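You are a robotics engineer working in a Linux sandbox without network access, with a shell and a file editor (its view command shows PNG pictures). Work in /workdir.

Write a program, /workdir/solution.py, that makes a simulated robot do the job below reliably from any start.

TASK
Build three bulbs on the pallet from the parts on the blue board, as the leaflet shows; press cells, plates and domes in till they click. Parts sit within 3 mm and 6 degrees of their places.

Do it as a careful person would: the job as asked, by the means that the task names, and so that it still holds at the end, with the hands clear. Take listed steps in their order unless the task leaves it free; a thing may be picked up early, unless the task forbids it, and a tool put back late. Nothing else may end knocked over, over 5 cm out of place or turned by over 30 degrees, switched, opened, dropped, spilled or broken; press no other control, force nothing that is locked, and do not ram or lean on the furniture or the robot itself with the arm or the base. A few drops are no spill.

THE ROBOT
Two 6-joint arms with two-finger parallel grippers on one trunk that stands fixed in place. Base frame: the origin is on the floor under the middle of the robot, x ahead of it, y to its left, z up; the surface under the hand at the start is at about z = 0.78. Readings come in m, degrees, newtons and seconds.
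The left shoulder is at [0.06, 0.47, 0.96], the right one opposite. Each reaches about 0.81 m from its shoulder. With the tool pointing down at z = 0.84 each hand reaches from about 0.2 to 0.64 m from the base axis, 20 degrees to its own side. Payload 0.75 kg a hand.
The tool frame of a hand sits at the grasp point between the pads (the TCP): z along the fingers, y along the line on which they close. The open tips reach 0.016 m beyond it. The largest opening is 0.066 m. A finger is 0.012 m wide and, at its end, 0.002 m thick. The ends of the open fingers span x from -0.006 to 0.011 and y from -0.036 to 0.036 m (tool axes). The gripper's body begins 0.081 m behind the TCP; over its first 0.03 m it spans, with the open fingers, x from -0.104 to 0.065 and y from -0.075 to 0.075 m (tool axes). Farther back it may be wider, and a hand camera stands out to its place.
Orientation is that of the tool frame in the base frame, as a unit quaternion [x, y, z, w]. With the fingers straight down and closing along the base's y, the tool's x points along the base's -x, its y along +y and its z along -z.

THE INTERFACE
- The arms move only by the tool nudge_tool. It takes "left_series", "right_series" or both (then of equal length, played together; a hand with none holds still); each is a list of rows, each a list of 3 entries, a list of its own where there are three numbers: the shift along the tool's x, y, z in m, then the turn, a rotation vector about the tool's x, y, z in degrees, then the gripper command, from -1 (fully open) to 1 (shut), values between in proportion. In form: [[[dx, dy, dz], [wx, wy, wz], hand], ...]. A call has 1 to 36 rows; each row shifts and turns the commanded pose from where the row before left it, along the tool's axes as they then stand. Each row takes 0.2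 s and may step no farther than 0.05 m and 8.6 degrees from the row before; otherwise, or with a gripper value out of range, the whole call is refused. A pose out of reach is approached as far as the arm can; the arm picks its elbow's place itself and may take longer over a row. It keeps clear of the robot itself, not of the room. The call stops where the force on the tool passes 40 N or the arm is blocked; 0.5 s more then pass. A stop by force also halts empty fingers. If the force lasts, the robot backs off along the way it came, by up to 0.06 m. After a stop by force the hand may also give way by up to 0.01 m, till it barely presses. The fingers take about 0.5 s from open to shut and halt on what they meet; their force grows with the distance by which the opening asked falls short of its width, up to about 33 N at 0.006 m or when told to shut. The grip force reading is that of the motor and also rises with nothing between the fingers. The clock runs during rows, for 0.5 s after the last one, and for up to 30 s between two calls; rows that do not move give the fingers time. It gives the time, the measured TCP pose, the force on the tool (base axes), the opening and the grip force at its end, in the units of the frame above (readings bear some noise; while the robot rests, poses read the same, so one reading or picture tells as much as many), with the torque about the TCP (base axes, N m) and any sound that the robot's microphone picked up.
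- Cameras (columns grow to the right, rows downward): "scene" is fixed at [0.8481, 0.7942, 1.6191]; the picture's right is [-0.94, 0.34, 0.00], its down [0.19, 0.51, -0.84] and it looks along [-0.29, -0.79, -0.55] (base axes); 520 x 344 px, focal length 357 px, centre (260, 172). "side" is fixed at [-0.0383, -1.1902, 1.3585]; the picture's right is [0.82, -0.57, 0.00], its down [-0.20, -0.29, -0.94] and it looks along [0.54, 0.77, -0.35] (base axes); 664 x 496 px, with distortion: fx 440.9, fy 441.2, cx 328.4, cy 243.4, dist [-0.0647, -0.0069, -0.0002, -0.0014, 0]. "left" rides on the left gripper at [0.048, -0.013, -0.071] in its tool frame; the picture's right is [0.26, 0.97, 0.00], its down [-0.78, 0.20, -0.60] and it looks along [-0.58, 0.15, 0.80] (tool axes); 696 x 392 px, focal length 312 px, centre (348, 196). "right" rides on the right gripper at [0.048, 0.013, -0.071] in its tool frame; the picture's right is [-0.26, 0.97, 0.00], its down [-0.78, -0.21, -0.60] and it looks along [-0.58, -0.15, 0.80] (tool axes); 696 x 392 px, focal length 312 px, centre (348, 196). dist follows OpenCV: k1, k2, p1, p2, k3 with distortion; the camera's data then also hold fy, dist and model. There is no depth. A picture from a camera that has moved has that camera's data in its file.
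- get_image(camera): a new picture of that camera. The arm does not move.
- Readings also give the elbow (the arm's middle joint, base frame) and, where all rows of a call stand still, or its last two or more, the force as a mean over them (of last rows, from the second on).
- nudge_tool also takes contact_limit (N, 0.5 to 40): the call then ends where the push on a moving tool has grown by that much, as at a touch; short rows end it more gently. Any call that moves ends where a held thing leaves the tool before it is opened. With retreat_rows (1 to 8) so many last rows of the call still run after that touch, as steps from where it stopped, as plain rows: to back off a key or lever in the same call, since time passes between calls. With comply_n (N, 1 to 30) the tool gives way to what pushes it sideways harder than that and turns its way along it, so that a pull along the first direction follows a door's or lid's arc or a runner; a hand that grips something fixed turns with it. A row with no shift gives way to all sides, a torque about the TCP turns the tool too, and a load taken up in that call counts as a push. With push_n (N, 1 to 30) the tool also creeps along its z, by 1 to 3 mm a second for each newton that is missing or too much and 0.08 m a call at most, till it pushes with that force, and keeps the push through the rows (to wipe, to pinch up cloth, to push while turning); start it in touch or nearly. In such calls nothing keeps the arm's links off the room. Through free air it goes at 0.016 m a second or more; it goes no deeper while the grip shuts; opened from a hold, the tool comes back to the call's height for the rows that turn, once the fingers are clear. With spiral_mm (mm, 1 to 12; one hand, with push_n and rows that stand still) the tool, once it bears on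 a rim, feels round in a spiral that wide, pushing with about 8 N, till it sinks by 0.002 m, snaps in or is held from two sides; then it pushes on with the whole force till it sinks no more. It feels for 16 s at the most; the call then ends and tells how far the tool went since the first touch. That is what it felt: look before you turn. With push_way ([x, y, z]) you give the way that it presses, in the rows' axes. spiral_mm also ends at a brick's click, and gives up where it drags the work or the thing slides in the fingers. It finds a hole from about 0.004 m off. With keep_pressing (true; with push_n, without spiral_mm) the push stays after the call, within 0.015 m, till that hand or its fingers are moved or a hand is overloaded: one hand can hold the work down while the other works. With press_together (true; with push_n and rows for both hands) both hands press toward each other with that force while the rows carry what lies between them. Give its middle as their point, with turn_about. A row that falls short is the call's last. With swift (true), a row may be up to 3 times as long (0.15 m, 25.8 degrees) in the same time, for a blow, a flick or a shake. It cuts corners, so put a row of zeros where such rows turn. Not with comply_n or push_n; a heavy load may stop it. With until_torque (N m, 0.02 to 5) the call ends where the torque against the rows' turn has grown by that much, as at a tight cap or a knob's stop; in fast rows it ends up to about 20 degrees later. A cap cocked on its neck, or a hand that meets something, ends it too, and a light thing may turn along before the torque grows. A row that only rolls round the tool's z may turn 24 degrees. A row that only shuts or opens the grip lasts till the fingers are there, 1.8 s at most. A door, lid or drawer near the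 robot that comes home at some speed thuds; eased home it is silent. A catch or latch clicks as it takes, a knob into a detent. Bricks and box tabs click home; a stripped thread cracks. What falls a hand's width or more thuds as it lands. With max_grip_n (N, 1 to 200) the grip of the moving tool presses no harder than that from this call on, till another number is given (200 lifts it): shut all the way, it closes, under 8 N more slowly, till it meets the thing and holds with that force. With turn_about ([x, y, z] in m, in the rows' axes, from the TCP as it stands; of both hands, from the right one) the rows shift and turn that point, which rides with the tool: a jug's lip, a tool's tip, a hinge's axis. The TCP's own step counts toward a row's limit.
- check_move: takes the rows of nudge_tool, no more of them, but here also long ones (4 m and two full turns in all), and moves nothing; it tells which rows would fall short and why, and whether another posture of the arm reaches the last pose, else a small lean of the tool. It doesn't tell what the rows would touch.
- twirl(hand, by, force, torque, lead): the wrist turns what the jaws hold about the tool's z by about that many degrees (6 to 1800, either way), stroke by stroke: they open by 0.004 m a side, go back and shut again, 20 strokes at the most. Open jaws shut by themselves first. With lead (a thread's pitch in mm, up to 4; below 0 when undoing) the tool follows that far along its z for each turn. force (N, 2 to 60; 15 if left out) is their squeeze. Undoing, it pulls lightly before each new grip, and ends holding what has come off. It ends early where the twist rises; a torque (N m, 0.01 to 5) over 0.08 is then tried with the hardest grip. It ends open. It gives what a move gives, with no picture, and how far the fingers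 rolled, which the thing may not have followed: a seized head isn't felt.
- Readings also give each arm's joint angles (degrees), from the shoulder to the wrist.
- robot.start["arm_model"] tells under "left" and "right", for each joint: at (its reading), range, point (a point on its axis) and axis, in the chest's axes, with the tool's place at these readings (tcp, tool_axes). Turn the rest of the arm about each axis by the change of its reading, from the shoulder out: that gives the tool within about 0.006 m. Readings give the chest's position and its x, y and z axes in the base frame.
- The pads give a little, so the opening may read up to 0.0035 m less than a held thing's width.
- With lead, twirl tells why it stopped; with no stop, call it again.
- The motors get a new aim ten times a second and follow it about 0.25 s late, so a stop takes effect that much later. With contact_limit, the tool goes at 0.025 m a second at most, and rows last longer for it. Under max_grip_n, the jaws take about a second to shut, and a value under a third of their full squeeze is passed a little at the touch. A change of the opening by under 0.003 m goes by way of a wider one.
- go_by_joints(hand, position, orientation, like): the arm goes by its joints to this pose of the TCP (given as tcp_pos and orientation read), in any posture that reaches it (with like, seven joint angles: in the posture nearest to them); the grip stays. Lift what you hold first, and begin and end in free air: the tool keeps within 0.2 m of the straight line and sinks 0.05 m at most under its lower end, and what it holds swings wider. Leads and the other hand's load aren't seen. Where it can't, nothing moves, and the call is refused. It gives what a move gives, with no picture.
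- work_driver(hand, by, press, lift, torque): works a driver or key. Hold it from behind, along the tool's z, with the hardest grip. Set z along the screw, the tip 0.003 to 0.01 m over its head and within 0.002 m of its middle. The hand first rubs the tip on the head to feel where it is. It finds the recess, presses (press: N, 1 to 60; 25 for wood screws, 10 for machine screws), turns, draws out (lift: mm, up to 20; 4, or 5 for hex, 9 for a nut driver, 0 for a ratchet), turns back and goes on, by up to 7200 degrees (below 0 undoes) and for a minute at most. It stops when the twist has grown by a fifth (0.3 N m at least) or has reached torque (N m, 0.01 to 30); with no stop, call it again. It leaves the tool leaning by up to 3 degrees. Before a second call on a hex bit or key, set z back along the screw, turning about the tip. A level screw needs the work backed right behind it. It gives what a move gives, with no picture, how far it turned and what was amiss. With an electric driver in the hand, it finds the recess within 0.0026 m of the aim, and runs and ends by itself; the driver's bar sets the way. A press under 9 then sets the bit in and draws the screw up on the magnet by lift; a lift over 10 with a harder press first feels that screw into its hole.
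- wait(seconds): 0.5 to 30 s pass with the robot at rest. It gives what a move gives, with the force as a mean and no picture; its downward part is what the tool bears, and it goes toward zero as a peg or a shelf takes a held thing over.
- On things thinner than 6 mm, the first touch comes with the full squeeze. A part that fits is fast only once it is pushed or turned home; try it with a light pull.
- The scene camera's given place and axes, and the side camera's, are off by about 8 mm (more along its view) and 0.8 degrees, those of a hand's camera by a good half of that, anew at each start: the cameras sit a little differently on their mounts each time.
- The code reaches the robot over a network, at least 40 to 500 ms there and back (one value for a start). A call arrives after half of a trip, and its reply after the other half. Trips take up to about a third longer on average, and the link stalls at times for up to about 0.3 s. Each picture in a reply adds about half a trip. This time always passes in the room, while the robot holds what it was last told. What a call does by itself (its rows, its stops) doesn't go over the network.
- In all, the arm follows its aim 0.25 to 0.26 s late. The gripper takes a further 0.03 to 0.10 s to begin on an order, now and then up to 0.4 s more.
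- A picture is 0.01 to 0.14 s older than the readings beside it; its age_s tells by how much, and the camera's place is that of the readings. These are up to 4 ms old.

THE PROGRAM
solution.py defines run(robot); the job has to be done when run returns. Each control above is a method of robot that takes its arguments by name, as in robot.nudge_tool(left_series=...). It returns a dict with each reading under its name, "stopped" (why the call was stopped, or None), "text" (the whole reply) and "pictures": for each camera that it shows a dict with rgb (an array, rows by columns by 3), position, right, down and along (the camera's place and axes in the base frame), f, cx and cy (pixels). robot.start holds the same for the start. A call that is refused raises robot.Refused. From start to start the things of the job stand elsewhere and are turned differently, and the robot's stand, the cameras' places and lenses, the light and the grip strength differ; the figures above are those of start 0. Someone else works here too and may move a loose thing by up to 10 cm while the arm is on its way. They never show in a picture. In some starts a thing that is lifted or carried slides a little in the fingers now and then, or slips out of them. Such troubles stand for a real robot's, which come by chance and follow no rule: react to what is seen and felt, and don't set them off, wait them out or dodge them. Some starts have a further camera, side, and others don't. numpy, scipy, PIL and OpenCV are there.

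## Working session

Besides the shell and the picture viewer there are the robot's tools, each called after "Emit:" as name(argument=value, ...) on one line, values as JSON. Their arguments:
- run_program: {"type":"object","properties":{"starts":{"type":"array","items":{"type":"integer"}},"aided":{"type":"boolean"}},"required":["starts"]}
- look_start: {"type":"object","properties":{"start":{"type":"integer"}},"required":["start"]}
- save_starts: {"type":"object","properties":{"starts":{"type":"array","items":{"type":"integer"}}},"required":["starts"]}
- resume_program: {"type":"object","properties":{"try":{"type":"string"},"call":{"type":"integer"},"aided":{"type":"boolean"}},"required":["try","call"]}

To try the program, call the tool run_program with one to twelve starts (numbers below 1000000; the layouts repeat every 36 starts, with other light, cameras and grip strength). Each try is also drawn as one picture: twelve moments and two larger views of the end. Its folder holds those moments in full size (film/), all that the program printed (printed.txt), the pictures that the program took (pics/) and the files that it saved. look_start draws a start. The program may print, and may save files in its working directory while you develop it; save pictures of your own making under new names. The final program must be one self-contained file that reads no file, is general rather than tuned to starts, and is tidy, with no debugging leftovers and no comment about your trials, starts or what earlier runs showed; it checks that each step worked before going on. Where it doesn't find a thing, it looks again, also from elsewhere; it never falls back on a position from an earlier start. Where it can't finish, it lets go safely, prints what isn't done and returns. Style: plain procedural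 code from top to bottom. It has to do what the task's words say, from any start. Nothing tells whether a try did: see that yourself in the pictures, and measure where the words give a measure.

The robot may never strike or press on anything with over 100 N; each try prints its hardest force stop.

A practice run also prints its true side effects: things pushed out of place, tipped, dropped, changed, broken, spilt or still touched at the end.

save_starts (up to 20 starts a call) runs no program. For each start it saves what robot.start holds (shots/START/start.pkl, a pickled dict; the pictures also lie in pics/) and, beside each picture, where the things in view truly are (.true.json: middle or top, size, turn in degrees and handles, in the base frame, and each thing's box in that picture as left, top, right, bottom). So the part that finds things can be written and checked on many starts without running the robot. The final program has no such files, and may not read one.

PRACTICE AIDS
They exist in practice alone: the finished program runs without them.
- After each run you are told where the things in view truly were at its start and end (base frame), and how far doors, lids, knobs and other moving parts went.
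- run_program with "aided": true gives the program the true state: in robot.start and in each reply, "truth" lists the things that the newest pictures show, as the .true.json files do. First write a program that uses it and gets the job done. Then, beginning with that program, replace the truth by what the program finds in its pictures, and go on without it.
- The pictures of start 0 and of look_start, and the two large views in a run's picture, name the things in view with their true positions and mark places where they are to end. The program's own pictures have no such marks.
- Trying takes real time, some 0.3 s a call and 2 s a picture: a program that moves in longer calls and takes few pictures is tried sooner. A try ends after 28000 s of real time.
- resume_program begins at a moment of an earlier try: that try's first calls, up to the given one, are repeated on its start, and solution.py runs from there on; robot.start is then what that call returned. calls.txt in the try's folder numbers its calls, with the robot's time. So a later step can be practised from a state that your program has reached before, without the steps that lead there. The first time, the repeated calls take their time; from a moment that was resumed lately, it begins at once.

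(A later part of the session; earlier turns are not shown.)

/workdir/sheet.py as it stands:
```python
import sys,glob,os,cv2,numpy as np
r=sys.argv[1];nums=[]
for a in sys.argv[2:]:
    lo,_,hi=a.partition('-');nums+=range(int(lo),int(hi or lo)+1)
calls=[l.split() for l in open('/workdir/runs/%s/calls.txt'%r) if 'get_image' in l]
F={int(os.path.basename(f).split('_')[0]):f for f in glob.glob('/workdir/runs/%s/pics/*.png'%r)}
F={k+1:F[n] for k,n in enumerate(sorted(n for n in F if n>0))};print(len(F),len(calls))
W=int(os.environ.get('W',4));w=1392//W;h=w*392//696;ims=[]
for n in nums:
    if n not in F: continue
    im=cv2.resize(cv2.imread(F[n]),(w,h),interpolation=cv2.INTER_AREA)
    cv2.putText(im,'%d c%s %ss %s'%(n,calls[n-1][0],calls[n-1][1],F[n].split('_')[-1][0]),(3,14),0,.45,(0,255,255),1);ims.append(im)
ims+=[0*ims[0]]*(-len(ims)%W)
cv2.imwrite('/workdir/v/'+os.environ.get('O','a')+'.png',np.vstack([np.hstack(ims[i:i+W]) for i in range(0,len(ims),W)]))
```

Emit:
run_program(starts=[287,288,289,290,291,292,293,294,295,296])

```text
start 287: the program ran to its end; ended at 884 s after 444 calls; force stops 0; side effects: none; picture: runs/054_start287/film.png
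truly, at the start (base frame, m): white housing middle [0.44, 0.083, 0.824], turned 125.0 degrees; white housing middle [0.543, 0.157, 0.824], turned -166.0 degrees; white housing middle [0.321, 0.12, 0.824], turned -15.0 degrees; wired cell middle [0.403, 0.161, 0.825], turned 152.0 degrees; light plate middle [0.511, -0.426, 0.805], turned -167.0 degrees; opal dome middle [0.34, -0.582, 0.809], turned -26.0 degrees; wired cell middle [0.312, -0.023, 0.825], turned -99.0 degrees; light plate middle [0.312, -0.329, 0.798], turned -66.0 degrees; opal dome middle [0.369, -0.45, 0.813], turned -142.0 degrees; wired cell middle [0.473, -0.035, 0.825], turned -95.0 degrees; light plate middle [0.481, -0.607, 0.792], turned -167.0 degrees; opal dome middle [0.578, -0.555, 0.802], turned -75.0 degrees; blue kit board middle [0.425, -0.2, 0.796], turned -90.0 degrees; bulb pallet middle [0.483, -0.2, 0.816], turned -90.0 degrees; bulb leaflet middle [0.675, -0.2, 0.913], turned -90.0 degrees
truly, at the end (base frame, m): white housing middle [0.484, -0.2, 0.849], turned 127.0 degrees; white housing middle [0.484, -0.295, 0.849], turned 128.0 degrees; white housing middle [0.483, -0.105, 0.849], turned -36.0 degrees; wired cell middle [0.483, -0.104, 0.84], turned 61.0 degrees; light plate middle [0.483, -0.105, 0.886], turned -96.0 degrees; opal dome middle [0.483, -0.105, 0.903], turned 92.0 degrees; wired cell middle [0.483, -0.201, 0.84], turned -138.0 degrees; light plate middle [0.484, -0.295, 0.886], turned -114.0 degrees; opal dome middle [0.484, -0.295, 0.903], turned -111.0 degrees; wired cell middle [0.482, -0.296, 0.84], turned -153.0 degrees; light plate middle [0.484, -0.2, 0.886], turned -82.0 degrees; opal dome middle [0.484, -0.2, 0.903], turned -44.0 degrees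; blue kit board middle [0.425, -0.2, 0.796], turned -90.0 degrees; bulb pallet middle [0.483, -0.2, 0.816], turned -90.0 degrees
truly, parts that move: green press button slides from 0 (shut) to 5 (open) mm: -0 at the start, -0 to -0 on the way, -0 at the end; press ram slides from 0 (shut) to 105 (open) mm: 0 at the start, 0 to 0 on the way, 0 at the end; driver board turns from 0 (shut) to 170 (open) degrees: -0 at the start, -0 to -0 on the way, -0 at the end; driver board turns from 0 (shut) to 170 (open) degrees: -0 at the start, -0 to -0 on the way, -0 at the end; driver board turns from 0 (shut) to 170 (open) degrees: -0 at the start, -0 to -0 on the way, -0 at the end; battery lead turns from 0 (shut) to 110 (open) degrees: 0 at the start, 0 to 0 on the way, -0 at the end
All three bulbs are built.

start 288: the program ran to its end; ended at 681 s after 360 calls; force stops 0; side effects: none; picture: runs/054_start288/film.png
truly, at the start (base frame, m): white housing middle [0.437, 0.06, 0.824], turned -90.0 degrees; white housing middle [0.55, 0.288, 0.816], turned -24.0 degrees; white housing middle [0.281, 0.158, 0.824], turned -33.0 degrees; wired cell middle [0.337, 0.035, 0.825], turned -16.0 degrees; light plate middle [0.273, -0.126, 0.795], turned 72.0 degrees; opal dome middle [0.437, -0.36, 0.815], turned -90.0 degrees; wired cell middle [0.285, 0.066, 0.825], turned -5.0 degrees; light plate middle [0.296, -0.277, 0.804], turned 16.0 degrees; opal dome middle [0.457, -0.531, 0.809], turned -35.0 degrees; wired cell middle [0.347, -0.08, 0.825], turned 59.0 degrees; light plate middle [0.305, -0.375, 0.804], turned 50.0 degrees; opal dome middle [0.293, -0.568, 0.8], turned 93.0 degrees; blue kit board middle [0.375, -0.15, 0.796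], turned -90.0 degrees; bulb pallet middle [0.433, -0.15, 0.816], turned -90.0 degrees; bulb leaflet middle [0.612, -0.159, 0.913], turned -91.0 degrees
truly, at the end (base frame, m): white housing middle [0.433, -0.246, 0.849], turned -119.0 degrees; white housing middle [0.432, -0.055, 0.849], turned -85.0 degrees; white housing middle [0.432, -0.151, 0.849], turned -34.0 degrees; wired cell middle [0.434, -0.15, 0.84], turned 5.0 degrees; light plate middle [0.432, -0.055, 0.886], turned 101.0 degrees; opal dome middle [0.433, -0.246, 0.903], turned -110.0 degrees; wired cell middle [0.433, -0.055, 0.84], turned 19.0 degrees; light plate middle [0.432, -0.151, 0.886], turned 25.0 degrees; opal dome middle [0.432, -0.055, 0.903], turned 83.0 degrees; wired cell middle [0.434, -0.245, 0.84], turned 39.0 degrees; light plate middle [0.433, -0.246, 0.886], turned 71.0 degrees; opal dome middle [0.432, -0.151, 0.903], turned 172.0 degrees; battery middle [0.288, -0.78, 0.793], turned -4.0 degrees; green press button middle [0.646, -0.491, 0.857], slid to -0.0 (shut 0.0, open 0.005); driver board middle [0.362, -0.782, 0.786], turned to -0.0 degrees (shut 0.0, open 170.0); driver board middle [0.309, -0.8, 0.786], turned to -0.0 degrees (shut 0.0, open 170.0)
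truly, parts that move: green press button slides from 0 (shut) to 5 (open) mm: -0 at the start, -0 to -0 on the way, -0 at the end; driver board turns from 0 (shut) to 170 (open) degrees: -0 at the start, -0 to -0 on the way, -0 at the end; press ram slides from 0 (shut) to 105 (open) mm: 0 at the start, 0 to 0 on the way, 0 at the end; driver board turns from 0 (shut) to 170 (open) degrees: -0 at the start, -0 to -0 on the way, -0 at the end; driver board turns from 0 (shut) to 170 (open) degrees: -0 at the start, -0 to -0 on the way, -0 at the end; battery lead turns from 0 (shut) to 110 (open) degrees: 0 at the start, 0 to 0 on the way, -0 at the end
All three bulbs are built.

start 289: the program ran to its end; ended at 861 s after 417 calls; force stops 0; side effects: none; picture: runs/054_start289/film.png
truly, at the start (base frame, m): white housing middle [0.437, 0.16, 0.824], turned -90.0 degrees; white housing middle [0.525, 0.233, 0.805], turned -48.0 degrees; white housing middle [0.331, 0.205, 0.824], turned 3.0 degrees; wired cell middle [0.353, 0.108, 0.825], turned -97.0 degrees; light plate middle [0.322, -0.07, 0.804], turned -167.0 degrees; opal dome middle [0.437, -0.26, 0.815], turned -90.0 degrees; wired cell middle [0.336, -0.005, 0.825], turned 19.0 degrees; light plate middle [0.32, -0.238, 0.801], turned 132.0 degrees; opal dome middle [0.42, -0.47, 0.8], turned -98.0 degrees; wired cell middle [0.244, 0.11, 0.817], turned 88.0 degrees; light plate middle [0.3, -0.336, 0.801], turned -95.0 degrees; opal dome middle [0.296, -0.435, 0.808], turned -70.0 degrees; blue kit board middle [0.375, -0.05, 0.796], turned -90.0 degrees; bulb pallet middle [0.433, -0.05, 0.816], turned -90.0 degrees; bulb leaflet middle [0.622, -0.061, 0.913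], turned -90.0 degrees; empty housing middle [0.736, 0.348, 0.812], turned -35.0 degrees
truly, at the end (base frame, m): white housing middle [0.433, 0.045, 0.849], turned -97.0 degrees; white housing middle [0.433, -0.145, 0.849], turned 128.0 degrees; white housing middle [0.434, -0.05, 0.849], turned 47.0 degrees; wired cell middle [0.434, 0.045, 0.84], turned -37.0 degrees; light plate middle [0.433, 0.045, 0.886], turned 161.0 degrees; opal dome middle [0.434, -0.05, 0.903], turned -90.0 degrees; wired cell middle [0.433, -0.147, 0.84], turned -60.0 degrees; light plate middle [0.434, -0.05, 0.886], turned 125.0 degrees; opal dome middle [0.433, -0.145, 0.903], turned -98.0 degrees; light plate middle [0.433, -0.145, 0.886], turned -164.0 degrees; opal dome middle [0.433, 0.045, 0.903], turned 66.0 degrees; battery middle [0.288, -0.68, 0.793], turned -4.0 degrees; driver board middle [0.362, -0.682, 0.786], turned to -0.0 degrees (shut 0.0, open 170.0); driver board middle [0.309, -0.7, 0.786], turned to -0.0 degrees (shut 0.0, open 170.0); battery middle [0.387, -0.704, 0.793], turned 174.0 degrees; battery middle [0.451, -0.681, 0.793], turned 3.0 degrees
truly, parts that move: driver board turns from 0 (shut) to 170 (open) degrees: -0 at the start, -0 to -0 on the way, -0 at the end; driver board turns from 0 (shut) to 170 (open) degrees: -0 at the start, -0 to -0 on the way, -0 at the end; driver board turns from 0 (shut) to 170 (open) degrees: -0 at the start, -0 to -0 on the way, -0 at the end; green press button slides from 0 (shut) to 5 (open) mm: -0 at the start, -0 to -0 on the way, -0 at the end; press ram slides from 0 (shut) to 105 (open) mm: 0 at the start, 0 to 0 on the way, 0 at the end; battery lead turns from 0 (shut) to 110 (open) degrees: -0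 at the start, -0 to -0 on the way, -0 at the end; driver board turns from 0 (shut) to 170 (open) degrees: 0 at the start, 0 to 0 on the way, 0 at the end
All three bulbs are built.

start 290: the program ran to its end; ended at 2139 s after 925 calls; force stops 0; side effects: none; picture: runs/054_start290/film.png
truly, at the start (base frame, m): white housing middle [0.437, 0.06, 0.824], turned -90.0 degrees; white housing middle [0.436, 0.272, 0.802], turned -11.0 degrees; white housing middle [0.32, 0.135, 0.824], turned -10.0 degrees; wired cell middle [0.266, 0.217, 0.825], turned 118.0 degrees; light plate middle [0.354, 0.035, 0.795], turned 179.0 degrees; opal dome middle [0.419, -0.572, 0.8], turned -124.0 degrees; wired cell middle [0.261, -0.062, 0.825], turned -160.0 degrees; light plate middle [0.305, -0.28, 0.804], turned -20.0 degrees; opal dome middle [0.409, -0.419, 0.813], turned 36.0 degrees; wired cell middle [0.424, 0.135, 0.825], turned 173.0 degrees; light plate middle [0.4, -0.327, 0.801], turned -92.0 degrees; opal dome middle [0.278, -0.525, 0.807], turned -152.0 degrees; blue kit board middle [0.375, -0.15, 0.796], turned -90.0 degrees; bulb pallet middle [0.433, -0.15, 0.816], turned -90.0 degrees; bulb leaflet middle [0.621, -0.118, 0.913], turned -90.0 degrees
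truly, at the end (base frame, m): white housing middle [0.432, -0.15, 0.849], turned -94.0 degrees; white housing middle [0.433, -0.244, 0.849], turned 67.0 degrees; white housing middle [0.432, -0.055, 0.849], turned 24.0 degrees; wired cell middle [0.433, -0.15, 0.84], turned 35.0 degrees; light plate middle [0.432, -0.055, 0.886], turned -166.0 degrees; opal dome middle [0.432, -0.055, 0.903], turned -103.0 degrees; wired cell middle [0.432, -0.245, 0.84], turned -162.0 degrees; light plate middle [0.433, -0.244, 0.886], turned -13.0 degrees; opal dome middle [0.432, -0.15, 0.903], turned 85.0 degrees; wired cell middle [0.432, -0.054, 0.84], turned 121.0 degrees; light plate middle [0.432, -0.15, 0.886], turned -156.0 degrees; opal dome middle [0.433, -0.244, 0.903], turned -124.0 degrees; battery middle [0.288, -0.78, 0.793], turned -4.0 degrees; green press button middle [0.646, -0.491, 0.857], slid to -0.0 (shut 0.0, open 0.005); driver board middle [0.362, -0.782, 0.786], turned to -0.0 degrees (shut 0.0, open 170.0); driver board middle [0.309, -0.8, 0.786], turned to -0.0 degrees (shut 0.0, open 170.0)
truly, parts that move: driver board turns from 0 (shut) to 170 (open) degrees: -0 at the start, -0 to -0 on the way, -0 at the end; driver board turns from 0 (shut) to 170 (open) degrees: -0 at the start, -0 to -0 on the way, -0 at the end; driver board turns from 0 (shut) to 170 (open) degrees: -0 at the start, -0 to -0 on the way, -0 at the end; green press button slides from 0 (shut) to 5 (open) mm: -0 at the start, -0 to -0 on the way, -0 at the end; press ram slides from 0 (shut) to 105 (open) mm: 0 at the start, 0 to 0 on the way, 0 at the end; battery lead turns from 0 (shut) to 110 (open) degrees: -0 at the start, -0 to -0 on the way, -0 at the end; driver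 board turns from 0 (shut) to 170 (open) degrees: -0 at the start, -0 to -0 on the way, -0 at the end; driver board turns from 0 (shut) to 170 (open) degrees: 0 at the start, 0 to 0 on the way, 0 at the end
All three bulbs are built.

start 291: the program ran to its end; ended at 878 s after 453 calls; force stops 0; side effects: none; picture: runs/054_start291/film.png
truly, at the start (base frame, m): white housing middle [0.437, 0.16, 0.824], turned -90.0 degrees; white housing middle [0.486, 0.254, 0.824], turned -104.0 degrees; white housing middle [0.366, 0.325, 0.824], turned -90.0 degrees; wired cell middle [0.335, -0.002, 0.825], turned -170.0 degrees; light plate middle [0.264, 0.028, 0.795], turned -30.0 degrees; opal dome middle [0.437, -0.26, 0.815], turned -90.0 degrees; wired cell middle [0.273, 0.142, 0.825], turned 64.0 degrees; light plate middle [0.305, -0.18, 0.804], turned -20.0 degrees; opal dome middle [0.497, -0.422, 0.805], turned -171.0 degrees; wired cell middle [0.525, -0.204, 0.813], turned -153.0 degrees; light plate middle [0.264, -0.28, 0.799], turned -87.0 degrees; opal dome middle [0.322, -0.445, 0.806], turned 142.0 degrees; bulb pallet middle [0.433, -0.05, 0.816], turned -90.0 degrees; blue kit board middle [0.375, -0.05, 0.796], turned -90.0 degrees; bulb leaflet middle [0.625, -0.05, 0.913], turned -90.0 degrees
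truly, at the end (base frame, m): white housing middle [0.433, 0.046, 0.849], turned -100.0 degrees; white housing middle [0.432, -0.05, 0.849], turned -167.0 degrees; white housing middle [0.432, -0.145, 0.849], turned -150.0 degrees; wired cell middle [0.431, -0.051, 0.84], turned -141.0 degrees; light plate middle [0.433, 0.046, 0.886], turned -10.0 degrees; opal dome middle [0.432, -0.05, 0.903], turned -90.0 degrees; wired cell middle [0.432, 0.046, 0.84], turned 141.0 degrees; light plate middle [0.432, -0.145, 0.886], turned -31.0 degrees; opal dome middle [0.433, 0.046, 0.903], turned -72.0 degrees; wired cell middle [0.431, -0.146, 0.84], turned -131.0 degrees; light plate middle [0.432, -0.05, 0.886], turned 153.0 degrees; opal dome middle [0.432, -0.145, 0.903], turned -129.0 degrees; battery middle [0.288, -0.68, 0.793], turned -4.0 degrees; driver board middle [0.309, -0.7, 0.786], turned to -0.0 degrees (shut 0.0, open 170.0); driver board middle [0.362, -0.682, 0.786], turned to -0.0 degrees (shut 0.0, open 170.0); battery middle [0.387, -0.704, 0.793], turned 174.0 degrees
truly, parts that move: driver board turns from 0 (shut) to 170 (open) degrees: -0 at the start, -0 to -0 on the way, -0 at the end; driver board turns from 0 (shut) to 170 (open) degrees: -0 at the start, -0 to -0 on the way, -0 at the end; driver board turns from 0 (shut) to 170 (open) degrees: -0 at the start, -0 to -0 on the way, -0 at the end; green press button slides from 0 (shut) to 5 (open) mm: -0 at the start, -0 to -0 on the way, -0 at the end; press ram slides from 0 (shut) to 105 (open) mm: 0 at the start, 0 to 0 on the way, 0 at the end; battery lead turns from 0 (shut) to 110 (open) degrees: 0 at the start, 0 to 0 on the way, 0 at the end; battery lead turns from 0 (shut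) to 110 (open) degrees: -0 at the start, -0 to -0 on the way, -0 at the end; battery lead turns from 0 (shut) to 110 (open) degrees: 0 at the start, 0 to 0 on the way, 0 at the end
All three bulbs are built.

start 292: the program ran to its end; ended at 775 s after 382 calls; force stops 0; side effects: none; picture: runs/054_start292/film.png
truly, at the start (base frame, m): white housing middle [0.347, -0.046, 0.81], turned 130.0 degrees; white housing middle [0.458, 0.275, 0.802], turned 157.0 degrees; white housing middle [0.293, 0.195, 0.824], turned -35.0 degrees; wired cell middle [0.347, 0.085, 0.825], turned -115.0 degrees; light plate middle [0.271, -0.185, 0.801], turned -94.0 degrees; opal dome middle [0.437, -0.36, 0.815], turned -90.0 degrees; wired cell middle [0.527, -0.173, 0.813], turned 91.0 degrees; light plate middle [0.305, -0.28, 0.804], turned -20.0 degrees; opal dome middle [0.348, -0.378, 0.813], turned -59.0 degrees; wired cell middle [0.297, 0.084, 0.825], turned -138.0 degrees; light plate middle [0.363, -0.567, 0.787], turned -139.0 degrees; opal dome middle [0.53, -0.496, 0.8], turned -162.0 degrees; bulb pallet middle [0.433, -0.15, 0.816], turned -90.0 degrees; blue kit board middle [0.375, -0.15, 0.796], turned -90.0 degrees; bulb leaflet middle [0.625, -0.15, 0.913], turned -90.0 degrees
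truly, at the end (base frame, m): white housing middle [0.433, -0.244, 0.849], turned 58.0 degrees; white housing middle [0.433, -0.15, 0.849], turned 3.0 degrees; white housing middle [0.433, -0.055, 0.849], turned 11.0 degrees; wired cell middle [0.432, -0.056, 0.84], turned -113.0 degrees; light plate middle [0.433, -0.055, 0.886], turned 156.0 degrees; opal dome middle [0.433, -0.15, 0.903], turned -100.0 degrees; wired cell middle [0.432, -0.244, 0.84], turned 179.0 degrees; light plate middle [0.433, -0.15, 0.886], turned 10.0 degrees; opal dome middle [0.433, -0.055, 0.903], turned -9.0 degrees; wired cell middle [0.433, -0.151, 0.84], turned -95.0 degrees; light plate middle [0.433, -0.244, 0.886], turned -71.0 degrees; opal dome middle [0.433, -0.244, 0.903], turned -132.0 degrees; battery middle [0.288, -0.78, 0.793], turned -4.0 degrees; green press button middle [0.646, -0.491, 0.857], slid to -0.0 (shut 0.0, open 0.005); driver board middle [0.362, -0.782, 0.786], turned to -0.0 degrees (shut 0.0, open 170.0); driver board middle [0.309, -0.8, 0.786], turned to -0.0 degrees (shut 0.0, open 170.0)
truly, parts that move: green press button slides from 0 (shut) to 5 (open) mm: -0 at the start, -0 to -0 on the way, -0 at the end; driver board turns from 0 (shut) to 170 (open) degrees: -0 at the start, -0 to -0 on the way, -0 at the end; driver board turns from 0 (shut) to 170 (open) degrees: -0 at the start, -0 to -0 on the way, -0 at the end; driver board turns from 0 (shut) to 170 (open) degrees: -0 at the start, -0 to -0 on the way, -0 at the end; press ram slides from 0 (shut) to 105 (open) mm: 0 at the start, 0 to 0 on the way, 0 at the end; battery lead turns from 0 (shut) to 110 (open) degrees: -0 at the start, -0 to -0 on the way, 0 at the end
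All three bulbs are built.

start 293: the program ran to its end; ended at 1385 s after 468 calls; force stops 0; side effects: none; picture: runs/054_start293/film.png
truly, at the start (base frame, m): white housing middle [0.466, 0.105, 0.824], turned 92.0 degrees; white housing middle [0.53, 0.295, 0.802], turned 100.0 degrees; white housing middle [0.364, 0.316, 0.803], turned 8.0 degrees; wired cell middle [0.345, 0.007, 0.825], turned -145.0 degrees; light plate middle [0.277, -0.135, 0.802], turned 39.0 degrees; opal dome middle [0.507, -0.483, 0.804], turned 51.0 degrees; wired cell middle [0.35, 0.099, 0.825], turned -153.0 degrees; light plate middle [0.352, -0.303, 0.795], turned 36.0 degrees; opal dome middle [0.321, -0.514, 0.802], turned -10.0 degrees; wired cell middle [0.245, -0.022, 0.817], turned 19.0 degrees; light plate middle [0.449, -0.309, 0.805], turned 48.0 degrees; opal dome middle [0.32, -0.428, 0.815], turned -90.0 degrees; bulb pallet middle [0.433, -0.1, 0.816], turned -90.0 degrees; blue kit board middle [0.375, -0.1, 0.796], turned -90.0 degrees; bulb leaflet middle [0.619, -0.049, 0.913], turned -92.0 degrees
truly, at the end (base frame, m): white housing middle [0.433, -0.004, 0.849], turned 113.0 degrees; white housing middle [0.371, -0.056, 0.815], turned -89.0 degrees; white housing middle [0.433, -0.1, 0.849], turned -152.0 degrees; wired cell middle [0.345, 0.007, 0.825], turned -147.0 degrees; light plate middle [0.277, -0.135, 0.802], turned 39.0 degrees; opal dome middle [0.507, -0.483, 0.804], turned 51.0 degrees; wired cell middle [0.35, 0.099, 0.825], turned -153.0 degrees; light plate middle [0.352, -0.303, 0.795], turned 36.0 degrees; opal dome middle [0.321, -0.514, 0.802], turned -10.0 degrees; wired cell middle [0.245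, -0.022, 0.817], turned 19.0 degrees; light plate middle [0.449, -0.309, 0.805], turned 48.0 degrees; opal dome middle [0.32, -0.428, 0.815], turned -90.0 degrees; battery middle [0.288, -0.73, 0.793], turned -4.0 degrees; driver board middle [0.362, -0.732, 0.786], turned to -0.0 degrees (shut 0.0, open 170.0); driver board middle [0.309, -0.75, 0.786], turned to -0.0 degrees (shut 0.0, open 170.0); battery middle [0.387, -0.754, 0.793], turned 174.0 degrees
truly, parts that move: driver board turns from 0 (shut) to 170 (open) degrees: -0 at the start, -0 to -0 on the way, -0 at the end; driver board turns from 0 (shut) to 170 (open) degrees: -0 at the start, -0 to -0 on the way, -0 at the end; driver board turns from 0 (shut) to 170 (open) degrees: -0 at the start, -0 to -0 on the way, -0 at the end; green press button slides from 0 (shut) to 5 (open) mm: -0 at the start, -0 to -0 on the way, -0 at the end; battery lead turns from 0 (shut) to 110 (open) degrees: -0 at the start, -0 to -0 on the way, -0 at the end
Not done: bulb 3 has no housing clicked in; bulb 1 has no cell clicked in; bulb 2 has no cell clicked in; bulb 3 has no cell clicked in; bulb 1 has no plate clicked in; bulb 2 has no plate clicked in; bulb 3 has no plate clicked in; bulb 1 has no dome clicked in; bulb 2 has no dome clicked in; bulb 3 has no dome clicked in

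start 294: the program ran to its end; ended at 978 s after 481 calls; force stops 0; side effects: none; picture: runs/054_start294/film.png
truly, at the start (base frame, m): white housing middle [0.467, 0.035, 0.824], turned 173.0 degrees; white housing middle [0.509, 0.229, 0.816], turned 135.0 degrees; white housing middle [0.29, 0.117, 0.824], turned 114.0 degrees; wired cell middle [0.349, 0.24, 0.817], turned -109.0 degrees; light plate middle [0.281, -0.16, 0.801], turned 76.0 degrees; opal dome middle [0.37, -0.37, 0.808], turned -80.0 degrees; wired cell middle [0.548, 0.097, 0.79], turned -24.0 degrees; light plate middle [0.305, -0.28, 0.804], turned -20.0 degrees; opal dome middle [0.358, -0.548, 0.805], turned -177.0 degrees; wired cell middle [0.369, 0.134, 0.825], turned 121.0 degrees; light plate middle [0.516, -0.427, 0.792], turned 93.0 degrees; opal dome middle [0.265, -0.393, 0.812], turned 1.0 degrees; blue kit board middle [0.375, -0.15, 0.796], turned -90.0 degrees; bulb pallet middle [0.433, -0.15, 0.816], turned -90.0 degrees; bulb leaflet middle [0.625, -0.151, 0.913], turned -90.0 degrees
truly, at the end (base frame, m): white housing middle [0.432, -0.245, 0.849], turned 155.0 degrees; white housing middle [0.433, -0.055, 0.849], turned 143.0 degrees; white housing middle [0.433, -0.151, 0.849], turned 109.0 degrees; wired cell middle [0.434, -0.055, 0.84], turned -37.0 degrees; light plate middle [0.432, -0.245, 0.886], turned -14.0 degrees; opal dome middle [0.433, -0.151, 0.903], turned -61.0 degrees; wired cell middle [0.433, -0.245, 0.84], turned -29.0 degrees; light plate middle [0.433, -0.151, 0.886], turned -21.0 degrees; opal dome middle [0.433, -0.055, 0.903], turned -47.0 degrees; wired cell middle [0.432, -0.15, 0.84], turned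 117.0 degrees; light plate middle [0.433, -0.055, 0.886], turned 150.0 degrees; opal dome middle [0.432, -0.245, 0.903], turned 11.0 degrees; battery middle [0.288, -0.78, 0.793], turned -4.0 degrees; driver board middle [0.362, -0.782, 0.786], turned to -0.0 degrees (shut 0.0, open 170.0); green press button middle [0.646, -0.491, 0.857], slid to -0.0 (shut 0.0, open 0.005); driver board middle [0.309, -0.8, 0.786], turned to -0.0 degrees (shut 0.0, open 170.0)
truly, parts that move: driver board turns from 0 (shut) to 170 (open) degrees: -0 at the start, -0 to -0 on the way, -0 at the end; driver board turns from 0 (shut) to 170 (open) degrees: -0 at the start, -0 to -0 on the way, -0 at the end; driver board turns from 0 (shut) to 170 (open) degrees: -0 at the start, -0 to -0 on the way, -0 at the end; green press button slides from 0 (shut) to 5 (open) mm: -0 at the start, -0 to -0 on the way, -0 at the end; press ram slides from 0 (shut) to 105 (open) mm: 0 at the start, 0 to 0 on the way, 0 at the end; battery lead turns from 0 (shut) to 110 (open) degrees: -0 at the start, -0 to -0 on the way, -0 at the end; battery lead turns from 0 (shut) to 110 (open) degrees: 0 at the start, 0 to 0 on the way, 0 at the end
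All three bulbs are built.

start 295: the program ran to its end; ended at 791 s after 421 calls; force stops 0; side effects: none; picture: runs/054_start295/film.png
truly, at the start (base frame, m): white housing middle [0.451, 0.14, 0.824], turned -2.0 degrees; white housing middle [0.645, 0.277, 0.816], turned 57.0 degrees; white housing middle [0.42, 0.266, 0.824], turned -47.0 degrees; wired cell middle [0.434, 0.078, 0.825], turned 3.0 degrees; light plate middle [0.431, -0.08, 0.795], turned -84.0 degrees; opal dome middle [0.573, -0.375, 0.812], turned 20.0 degrees; wired cell middle [0.382, 0.12, 0.825], turned -94.0 degrees; light plate middle [0.417, -0.217, 0.804], turned 2.0 degrees; opal dome middle [0.455, -0.528, 0.8], turned 176.0 degrees; wired cell middle [0.332, -0.234, 0.817], turned -7.0 degrees; light plate middle [0.435, -0.313, 0.802], turned -4.0 degrees; opal dome middle [0.42, -0.428, 0.815], turned -90.0 degrees; blue kit board middle [0.475, -0.1, 0.796], turned -90.0 degrees; bulb pallet middle [0.533, -0.1, 0.816], turned -90.0 degrees; bulb leaflet middle [0.717, -0.061, 0.913], turned -91.0 degrees
truly, at the end (base frame, m): white housing middle [0.533, -0.195, 0.849], turned -41.0 degrees; white housing middle [0.532, -0.005, 0.849], turned 22.0 degrees; white housing middle [0.533, -0.099, 0.849], turned -36.0 degrees; wired cell middle [0.533, -0.006, 0.84], turned -47.0 degrees; light plate middle [0.533, -0.195, 0.886], turned -94.0 degrees; opal dome middle [0.532, -0.005, 0.903], turned 10.0 degrees; wired cell middle [0.532, -0.1, 0.84], turned -134.0 degrees; light plate middle [0.532, -0.005, 0.886], turned 120.0 degrees; opal dome middle [0.533, -0.099, 0.903], turned 166.0 degrees; wired cell middle [0.534, -0.194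, 0.84], turned 43.0 degrees; light plate middle [0.533, -0.099, 0.886], turned 35.0 degrees; opal dome middle [0.533, -0.195, 0.903], turned -110.0 degrees; battery middle [0.388, -0.731, 0.793], turned -4.0 degrees; driver board middle [0.409, -0.75, 0.786], turned to -0.0 degrees (shut 0.0, open 170.0); driver board middle [0.462, -0.732, 0.786], turned to -0.0 degrees (shut 0.0, open 170.0)
truly, parts that move: driver board turns from 0 (shut) to 170 (open) degrees: -0 at the start, -0 to -0 on the way, -0 at the end; driver board turns from 0 (shut) to 170 (open) degrees: -0 at the start, -0 to -0 on the way, -0 at the end; driver board turns from 0 (shut) to 170 (open) degrees: -0 at the start, -0 to -0 on the way, -0 at the end; green press button slides from 0 (shut) to 5 (open) mm: -0 at the start, -0 to -0 on the way, -0 at the end; press ram slides from 0 (shut) to 105 (open) mm: 0 at the start, 0 to 0 on the way, 0 at the end; battery lead turns from 0 (shut) to 110 (open) degrees: -0 at the start, -0 to -0 on the way, -0 at the end; battery lead turns from 0 (shut) to 110 (open) degrees: 0 at the start, 0 to 0 on the way, 0 at the end; battery lead turns from 0 (shut) to 110 (open) degrees: 0 at the start, 0 to 0 on the way, 0 at the end
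All three bulbs are built.

start 296: the program ran to its end; ended at 879 s after 473 calls; force stops 0; side effects: none; picture: runs/054_start296/film.png
truly, at the start (base frame, m): white housing middle [0.537, 0.16, 0.824], turned -90.0 degrees; white housing middle [0.566, 0.325, 0.824], turned 109.0 degrees; white housing middle [0.384, 0.235, 0.824], turned -130.0 degrees; wired cell middle [0.442, 0.123, 0.825], turned 101.0 degrees; light plate middle [0.358, -0.025, 0.795], turned 2.0 degrees; opal dome middle [0.537, -0.26, 0.815], turned -90.0 degrees; wired cell middle [0.459, 0.019, 0.825], turned -60.0 degrees; light plate middle [0.475, -0.404, 0.799], turned -40.0 degrees; opal dome middle [0.451, -0.302, 0.812], turned 14.0 degrees; wired cell middle [0.341, 0.062, 0.817], turned -124.0 degrees; light plate middle [0.63, -0.384, 0.787], turned -22.0 degrees; opal dome middle [0.357, -0.421, 0.805], turned 89.0 degrees; blue kit board middle [0.475, -0.05, 0.796], turned -90.0 degrees; bulb pallet middle [0.533, -0.05, 0.816], turned -90.0 degrees; bulb leaflet middle [0.717, -0.015, 0.913], turned -88.0 degrees
truly, at the end (base frame, m): white housing middle [0.532, 0.045, 0.849], turned -118.0 degrees; white housing middle [0.533, -0.049, 0.849], turned 58.0 degrees; white housing middle [0.533, -0.146, 0.849], turned -120.0 degrees; wired cell middle [0.531, 0.046, 0.84], turned 146.0 degrees; light plate middle [0.532, 0.045, 0.886], turned 51.0 degrees; opal dome middle [0.533, -0.049, 0.903], turned -176.0 degrees; wired cell middle [0.533, -0.147, 0.84], turned -82.0 degrees; light plate middle [0.533, -0.049, 0.886], turned 28.0 degrees; opal dome middle [0.532, 0.045, 0.903], turned 121.0 degrees; wired cell middle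 [0.531, -0.05, 0.84], turned -150.0 degrees; light plate middle [0.533, -0.146, 0.886], turned 11.0 degrees; opal dome middle [0.533, -0.146, 0.903], turned -52.0 degrees; battery middle [0.388, -0.68, 0.793], turned -4.0 degrees; driver board middle [0.409, -0.7, 0.786], turned to -0.0 degrees (shut 0.0, open 170.0); driver board middle [0.462, -0.682, 0.786], turned to -0.0 degrees (shut 0.0, open 170.0); battery middle [0.487, -0.704, 0.793], turned 174.0 degrees
truly, parts that move: driver board turns from 0 (shut) to 170 (open) degrees: -0 at the start, -0 to -0 on the way, -0 at the end; driver board turns from 0 (shut) to 170 (open) degrees: -0 at the start, -0 to -0 on the way, -0 at the end; driver board turns from 0 (shut) to 170 (open) degrees: -0 at the start, -0 to -0 on the way, -0 at the end; green press button slides from 0 (shut) to 5 (open) mm: -0 at the start, -0 to -0 on the way, -0 at the end; press ram slides from 0 (shut) to 105 (open) mm: 0 at the start, 0 to 0 on the way, 0 at the end
All three bulbs are built.
```

```bash
cd /workdir; cmp solution.py runs/054_start293/solution.py && echo same; cat > /tmp/h.py <<'EOF'
import sys,glob,os,cv2,numpy as np
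# pictures taken with something in or near the fingers: those that follow two or more moves in a row, and the next one
r=sys.argv[1];L=[l.split() for l in open('/workdir/runs/%s/calls.txt'%r)]
k=0;run=0;out=[]
for l in L:
    if 'get_image' in l:
        k+=1
        if run>=4 and k>22: out+=[k,k+1]
        run=0
    else: run+=1
print(' '.join(map(str,sorted(set(out)))))
EOF
A=$(python3 /tmp/h.py 054_start293); echo $A; O=a W=5 python3 sheet.py 054_start293 $A; B=$(python3 /tmp/h.py 054_start290); echo $B;  O=b W=7 python3 sheet.py 054_start290 $B; C=$(python3 /tmp/h.py 054_start289); echo $C; O=c W=6 python3 sheet.py 054_start289 $C
```

```text
same
24 25 26 27 59 60 61 62 65 66 67 68 71 72 73 74 75 76 77 78
180 180
24 25 26 27 28 57 58 59 60 61 81 82 83 84 127 128 129 130 150 151 152 153 173 174 175 176 196 197 198 199 221 222 223 224 225 226 227 228 229 230 233 234 235 236 237 238 239 240 241 242 243 244 245 246 247 248 249 250 251 252 253 254 255 256 257 258 259 260 261 262 263 264
267 267
24 25 26 27 30 31 32 33 34 37 38 39 40 43 44 45 46 47 48 49 50 51 52 53 54 55 56 57 58 59 60 61 62 63 64 65 66 67 68 69 70 71
74 74
```

View /workdir/v/a.png

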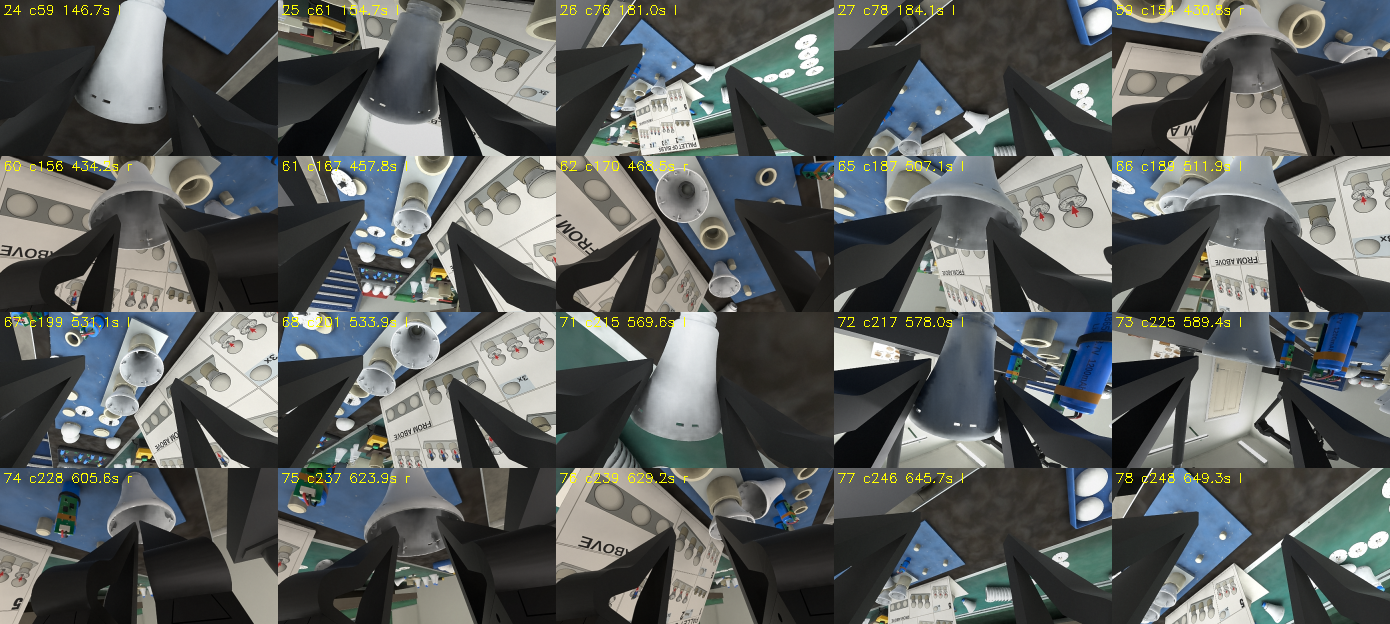

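View /workdir/v/b.png

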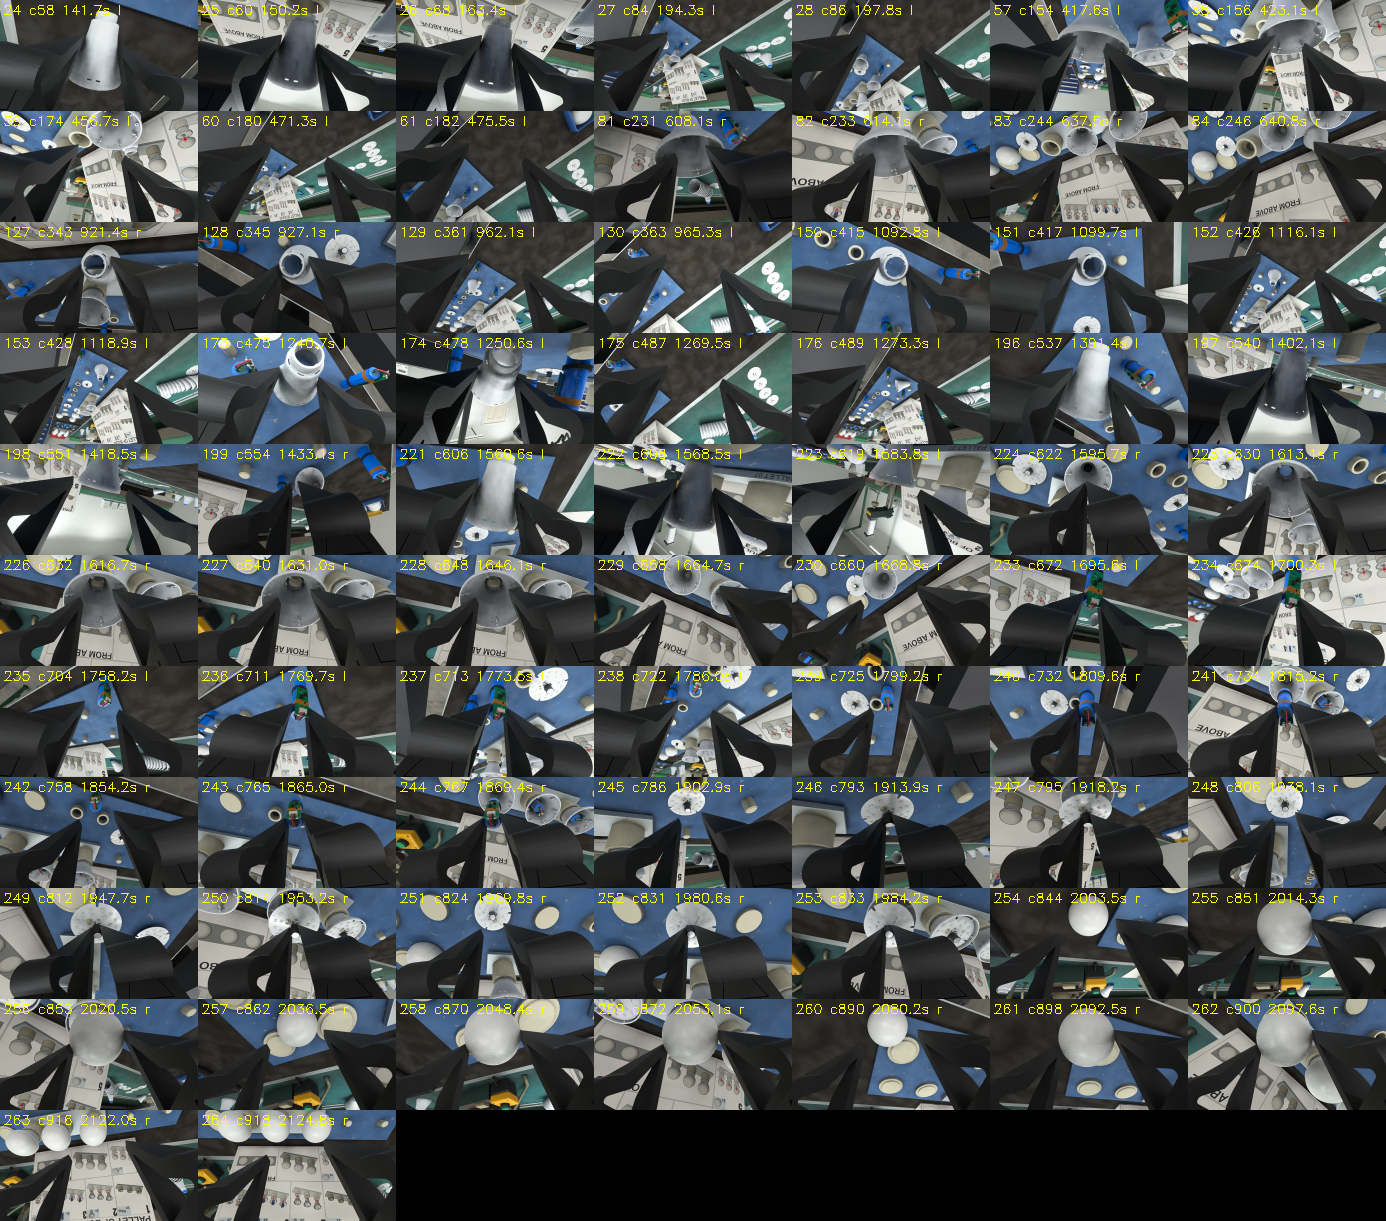

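View /workdir/v/c.png

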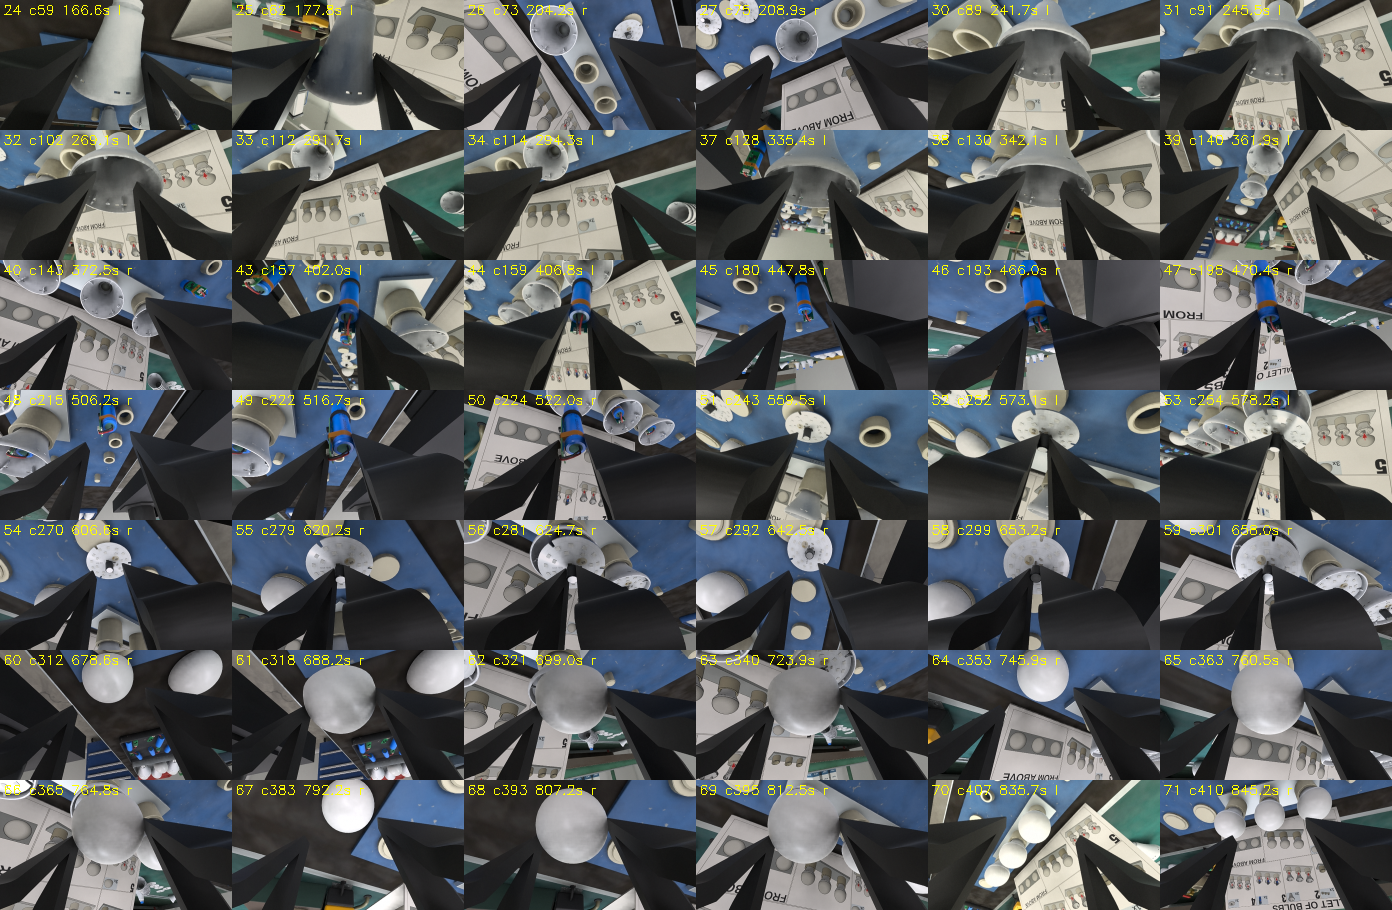

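```bash
cd /workdir && for s in 287 288 289 290 291 292 293 294 295 296; do echo -n "$s: pics $(grep -c get_image runs/054_start$s/calls.txt) | "; cat runs/054_start$s/printed.txt | cut -c1-60; done; grep -nE "open\(|pickle|dbg|truth|sleep|imwrite|\.save" solution.py; grep -n "print(" solution.py; cmp solution.py core.py && echo final; python3 - <<'EOF'
import subprocess,cv2,numpy as np
rows=[]
for s in (287,288,291,292,294,295,296):
    k=subprocess.check_output(['python3','/tmp/h.py','054_start%d'%s]).decode().split()
    print(s,' '.join(k))
EOF
```

```text
287: pics 101 | All three bulbs are built.
288: pics 72 | All three bulbs are built.
289: pics 74 | All three bulbs are built.
290: pics 267 | All three bulbs are built.
291: pics 84 | All three bulbs are built.
292: pics 76 | All three bulbs are built.
293: pics 180 | Not done: bulb 3 has no housing clicked in; bulb 1 has no ce
294: pics 105 | All three bulbs are built.
295: pics 81 | All three bulbs are built.
296: pics 82 | All three bulbs are built.
1884:        print(f"The {part['kind']} of bulb {socket + 1} is in its seat, but no click was heard.")
2015:    print("Not done: " + "; ".join(undone) if undone else "All three bulbs are built.")
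final
287 24 25 26 27 30 31 32 33 36 37 38 39 40 41 42 43 46 47 48 49 50 51 52 53 54 55 56 57 58 59 60 61 62 63 64 65 66 67 68 69 70 71 72 73 74 95 96 97 98
288 24 25 26 27 30 31 32 33 36 37 38 39 42 43 44 45 46 47 48 49 50 51 52 53 54 55 56 57 58 59 60 61 62 63 64 65 66 67 68 69
291 24 25 26 27 30 31 32 33 36 37 38 39 40 41 42 43 46 47 48 49 50 51 52 53 54 55 56 57 58 59 60 61 62 63 64 65 66 67 68 69 70 71 72 73 74 75 76 77 78 79 80 81
292 24 25 26 27 28 29 30 31 34 35 36 37 40 41 42 43 46 47 48 49 50 51 52 53 54 55 56 57 58 59 60 61 62 63 64 65 66 67 68 69 70 71 72 73
294 24 25 26 27 30 31 32 33 36 37 38 39 42 43 44 45 46 47 67 68 69 70 74 75 76 77 78 79 80 81 82 83 84 85 86 87 88 89 90 91 92 93 94 95 96 97 98 99 100 101 102
295 24 25 26 27 30 31 32 33 34 35 36 37 40 41 42 43 44 45 46 47 50 51 52 53 54 55 56 57 58 59 60 61 62 63 64 65 66 67 68 69 70 71 72 73 74 75 76 77 78
296 24 25 26 27 30 31 32 33 34 35 36 37 38 39 40 41 44 45 46 47 50 51 52 53 54 55 56 57 58 59 60 61 62 63 64 65 66 67 68 69 70 71 72 73 74 75 76 77 78 79
```

```bash
cd /workdir && O=a W=4 python3 sheet.py 054_start287 71-77 95; O=b W=4 python3 sheet.py 054_start294 45-49 66-68; python3 -c "
import cv2,numpy as np
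cv2.imwrite('v/c.png',np.vstack([cv2.imread('v/a.png'),cv2.imread('v/b.png')]))"
```

```text
101 101
105 105
```

View /workdir/v/c.png

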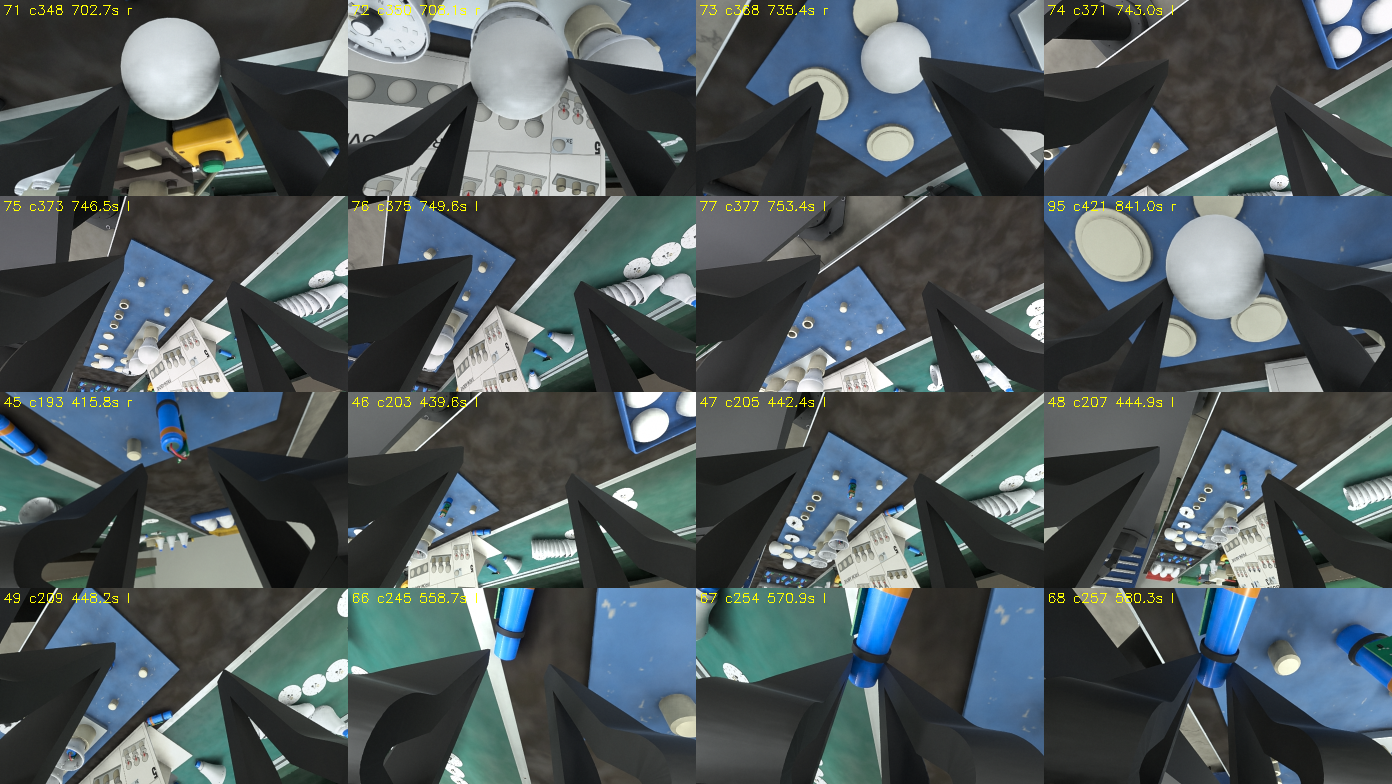

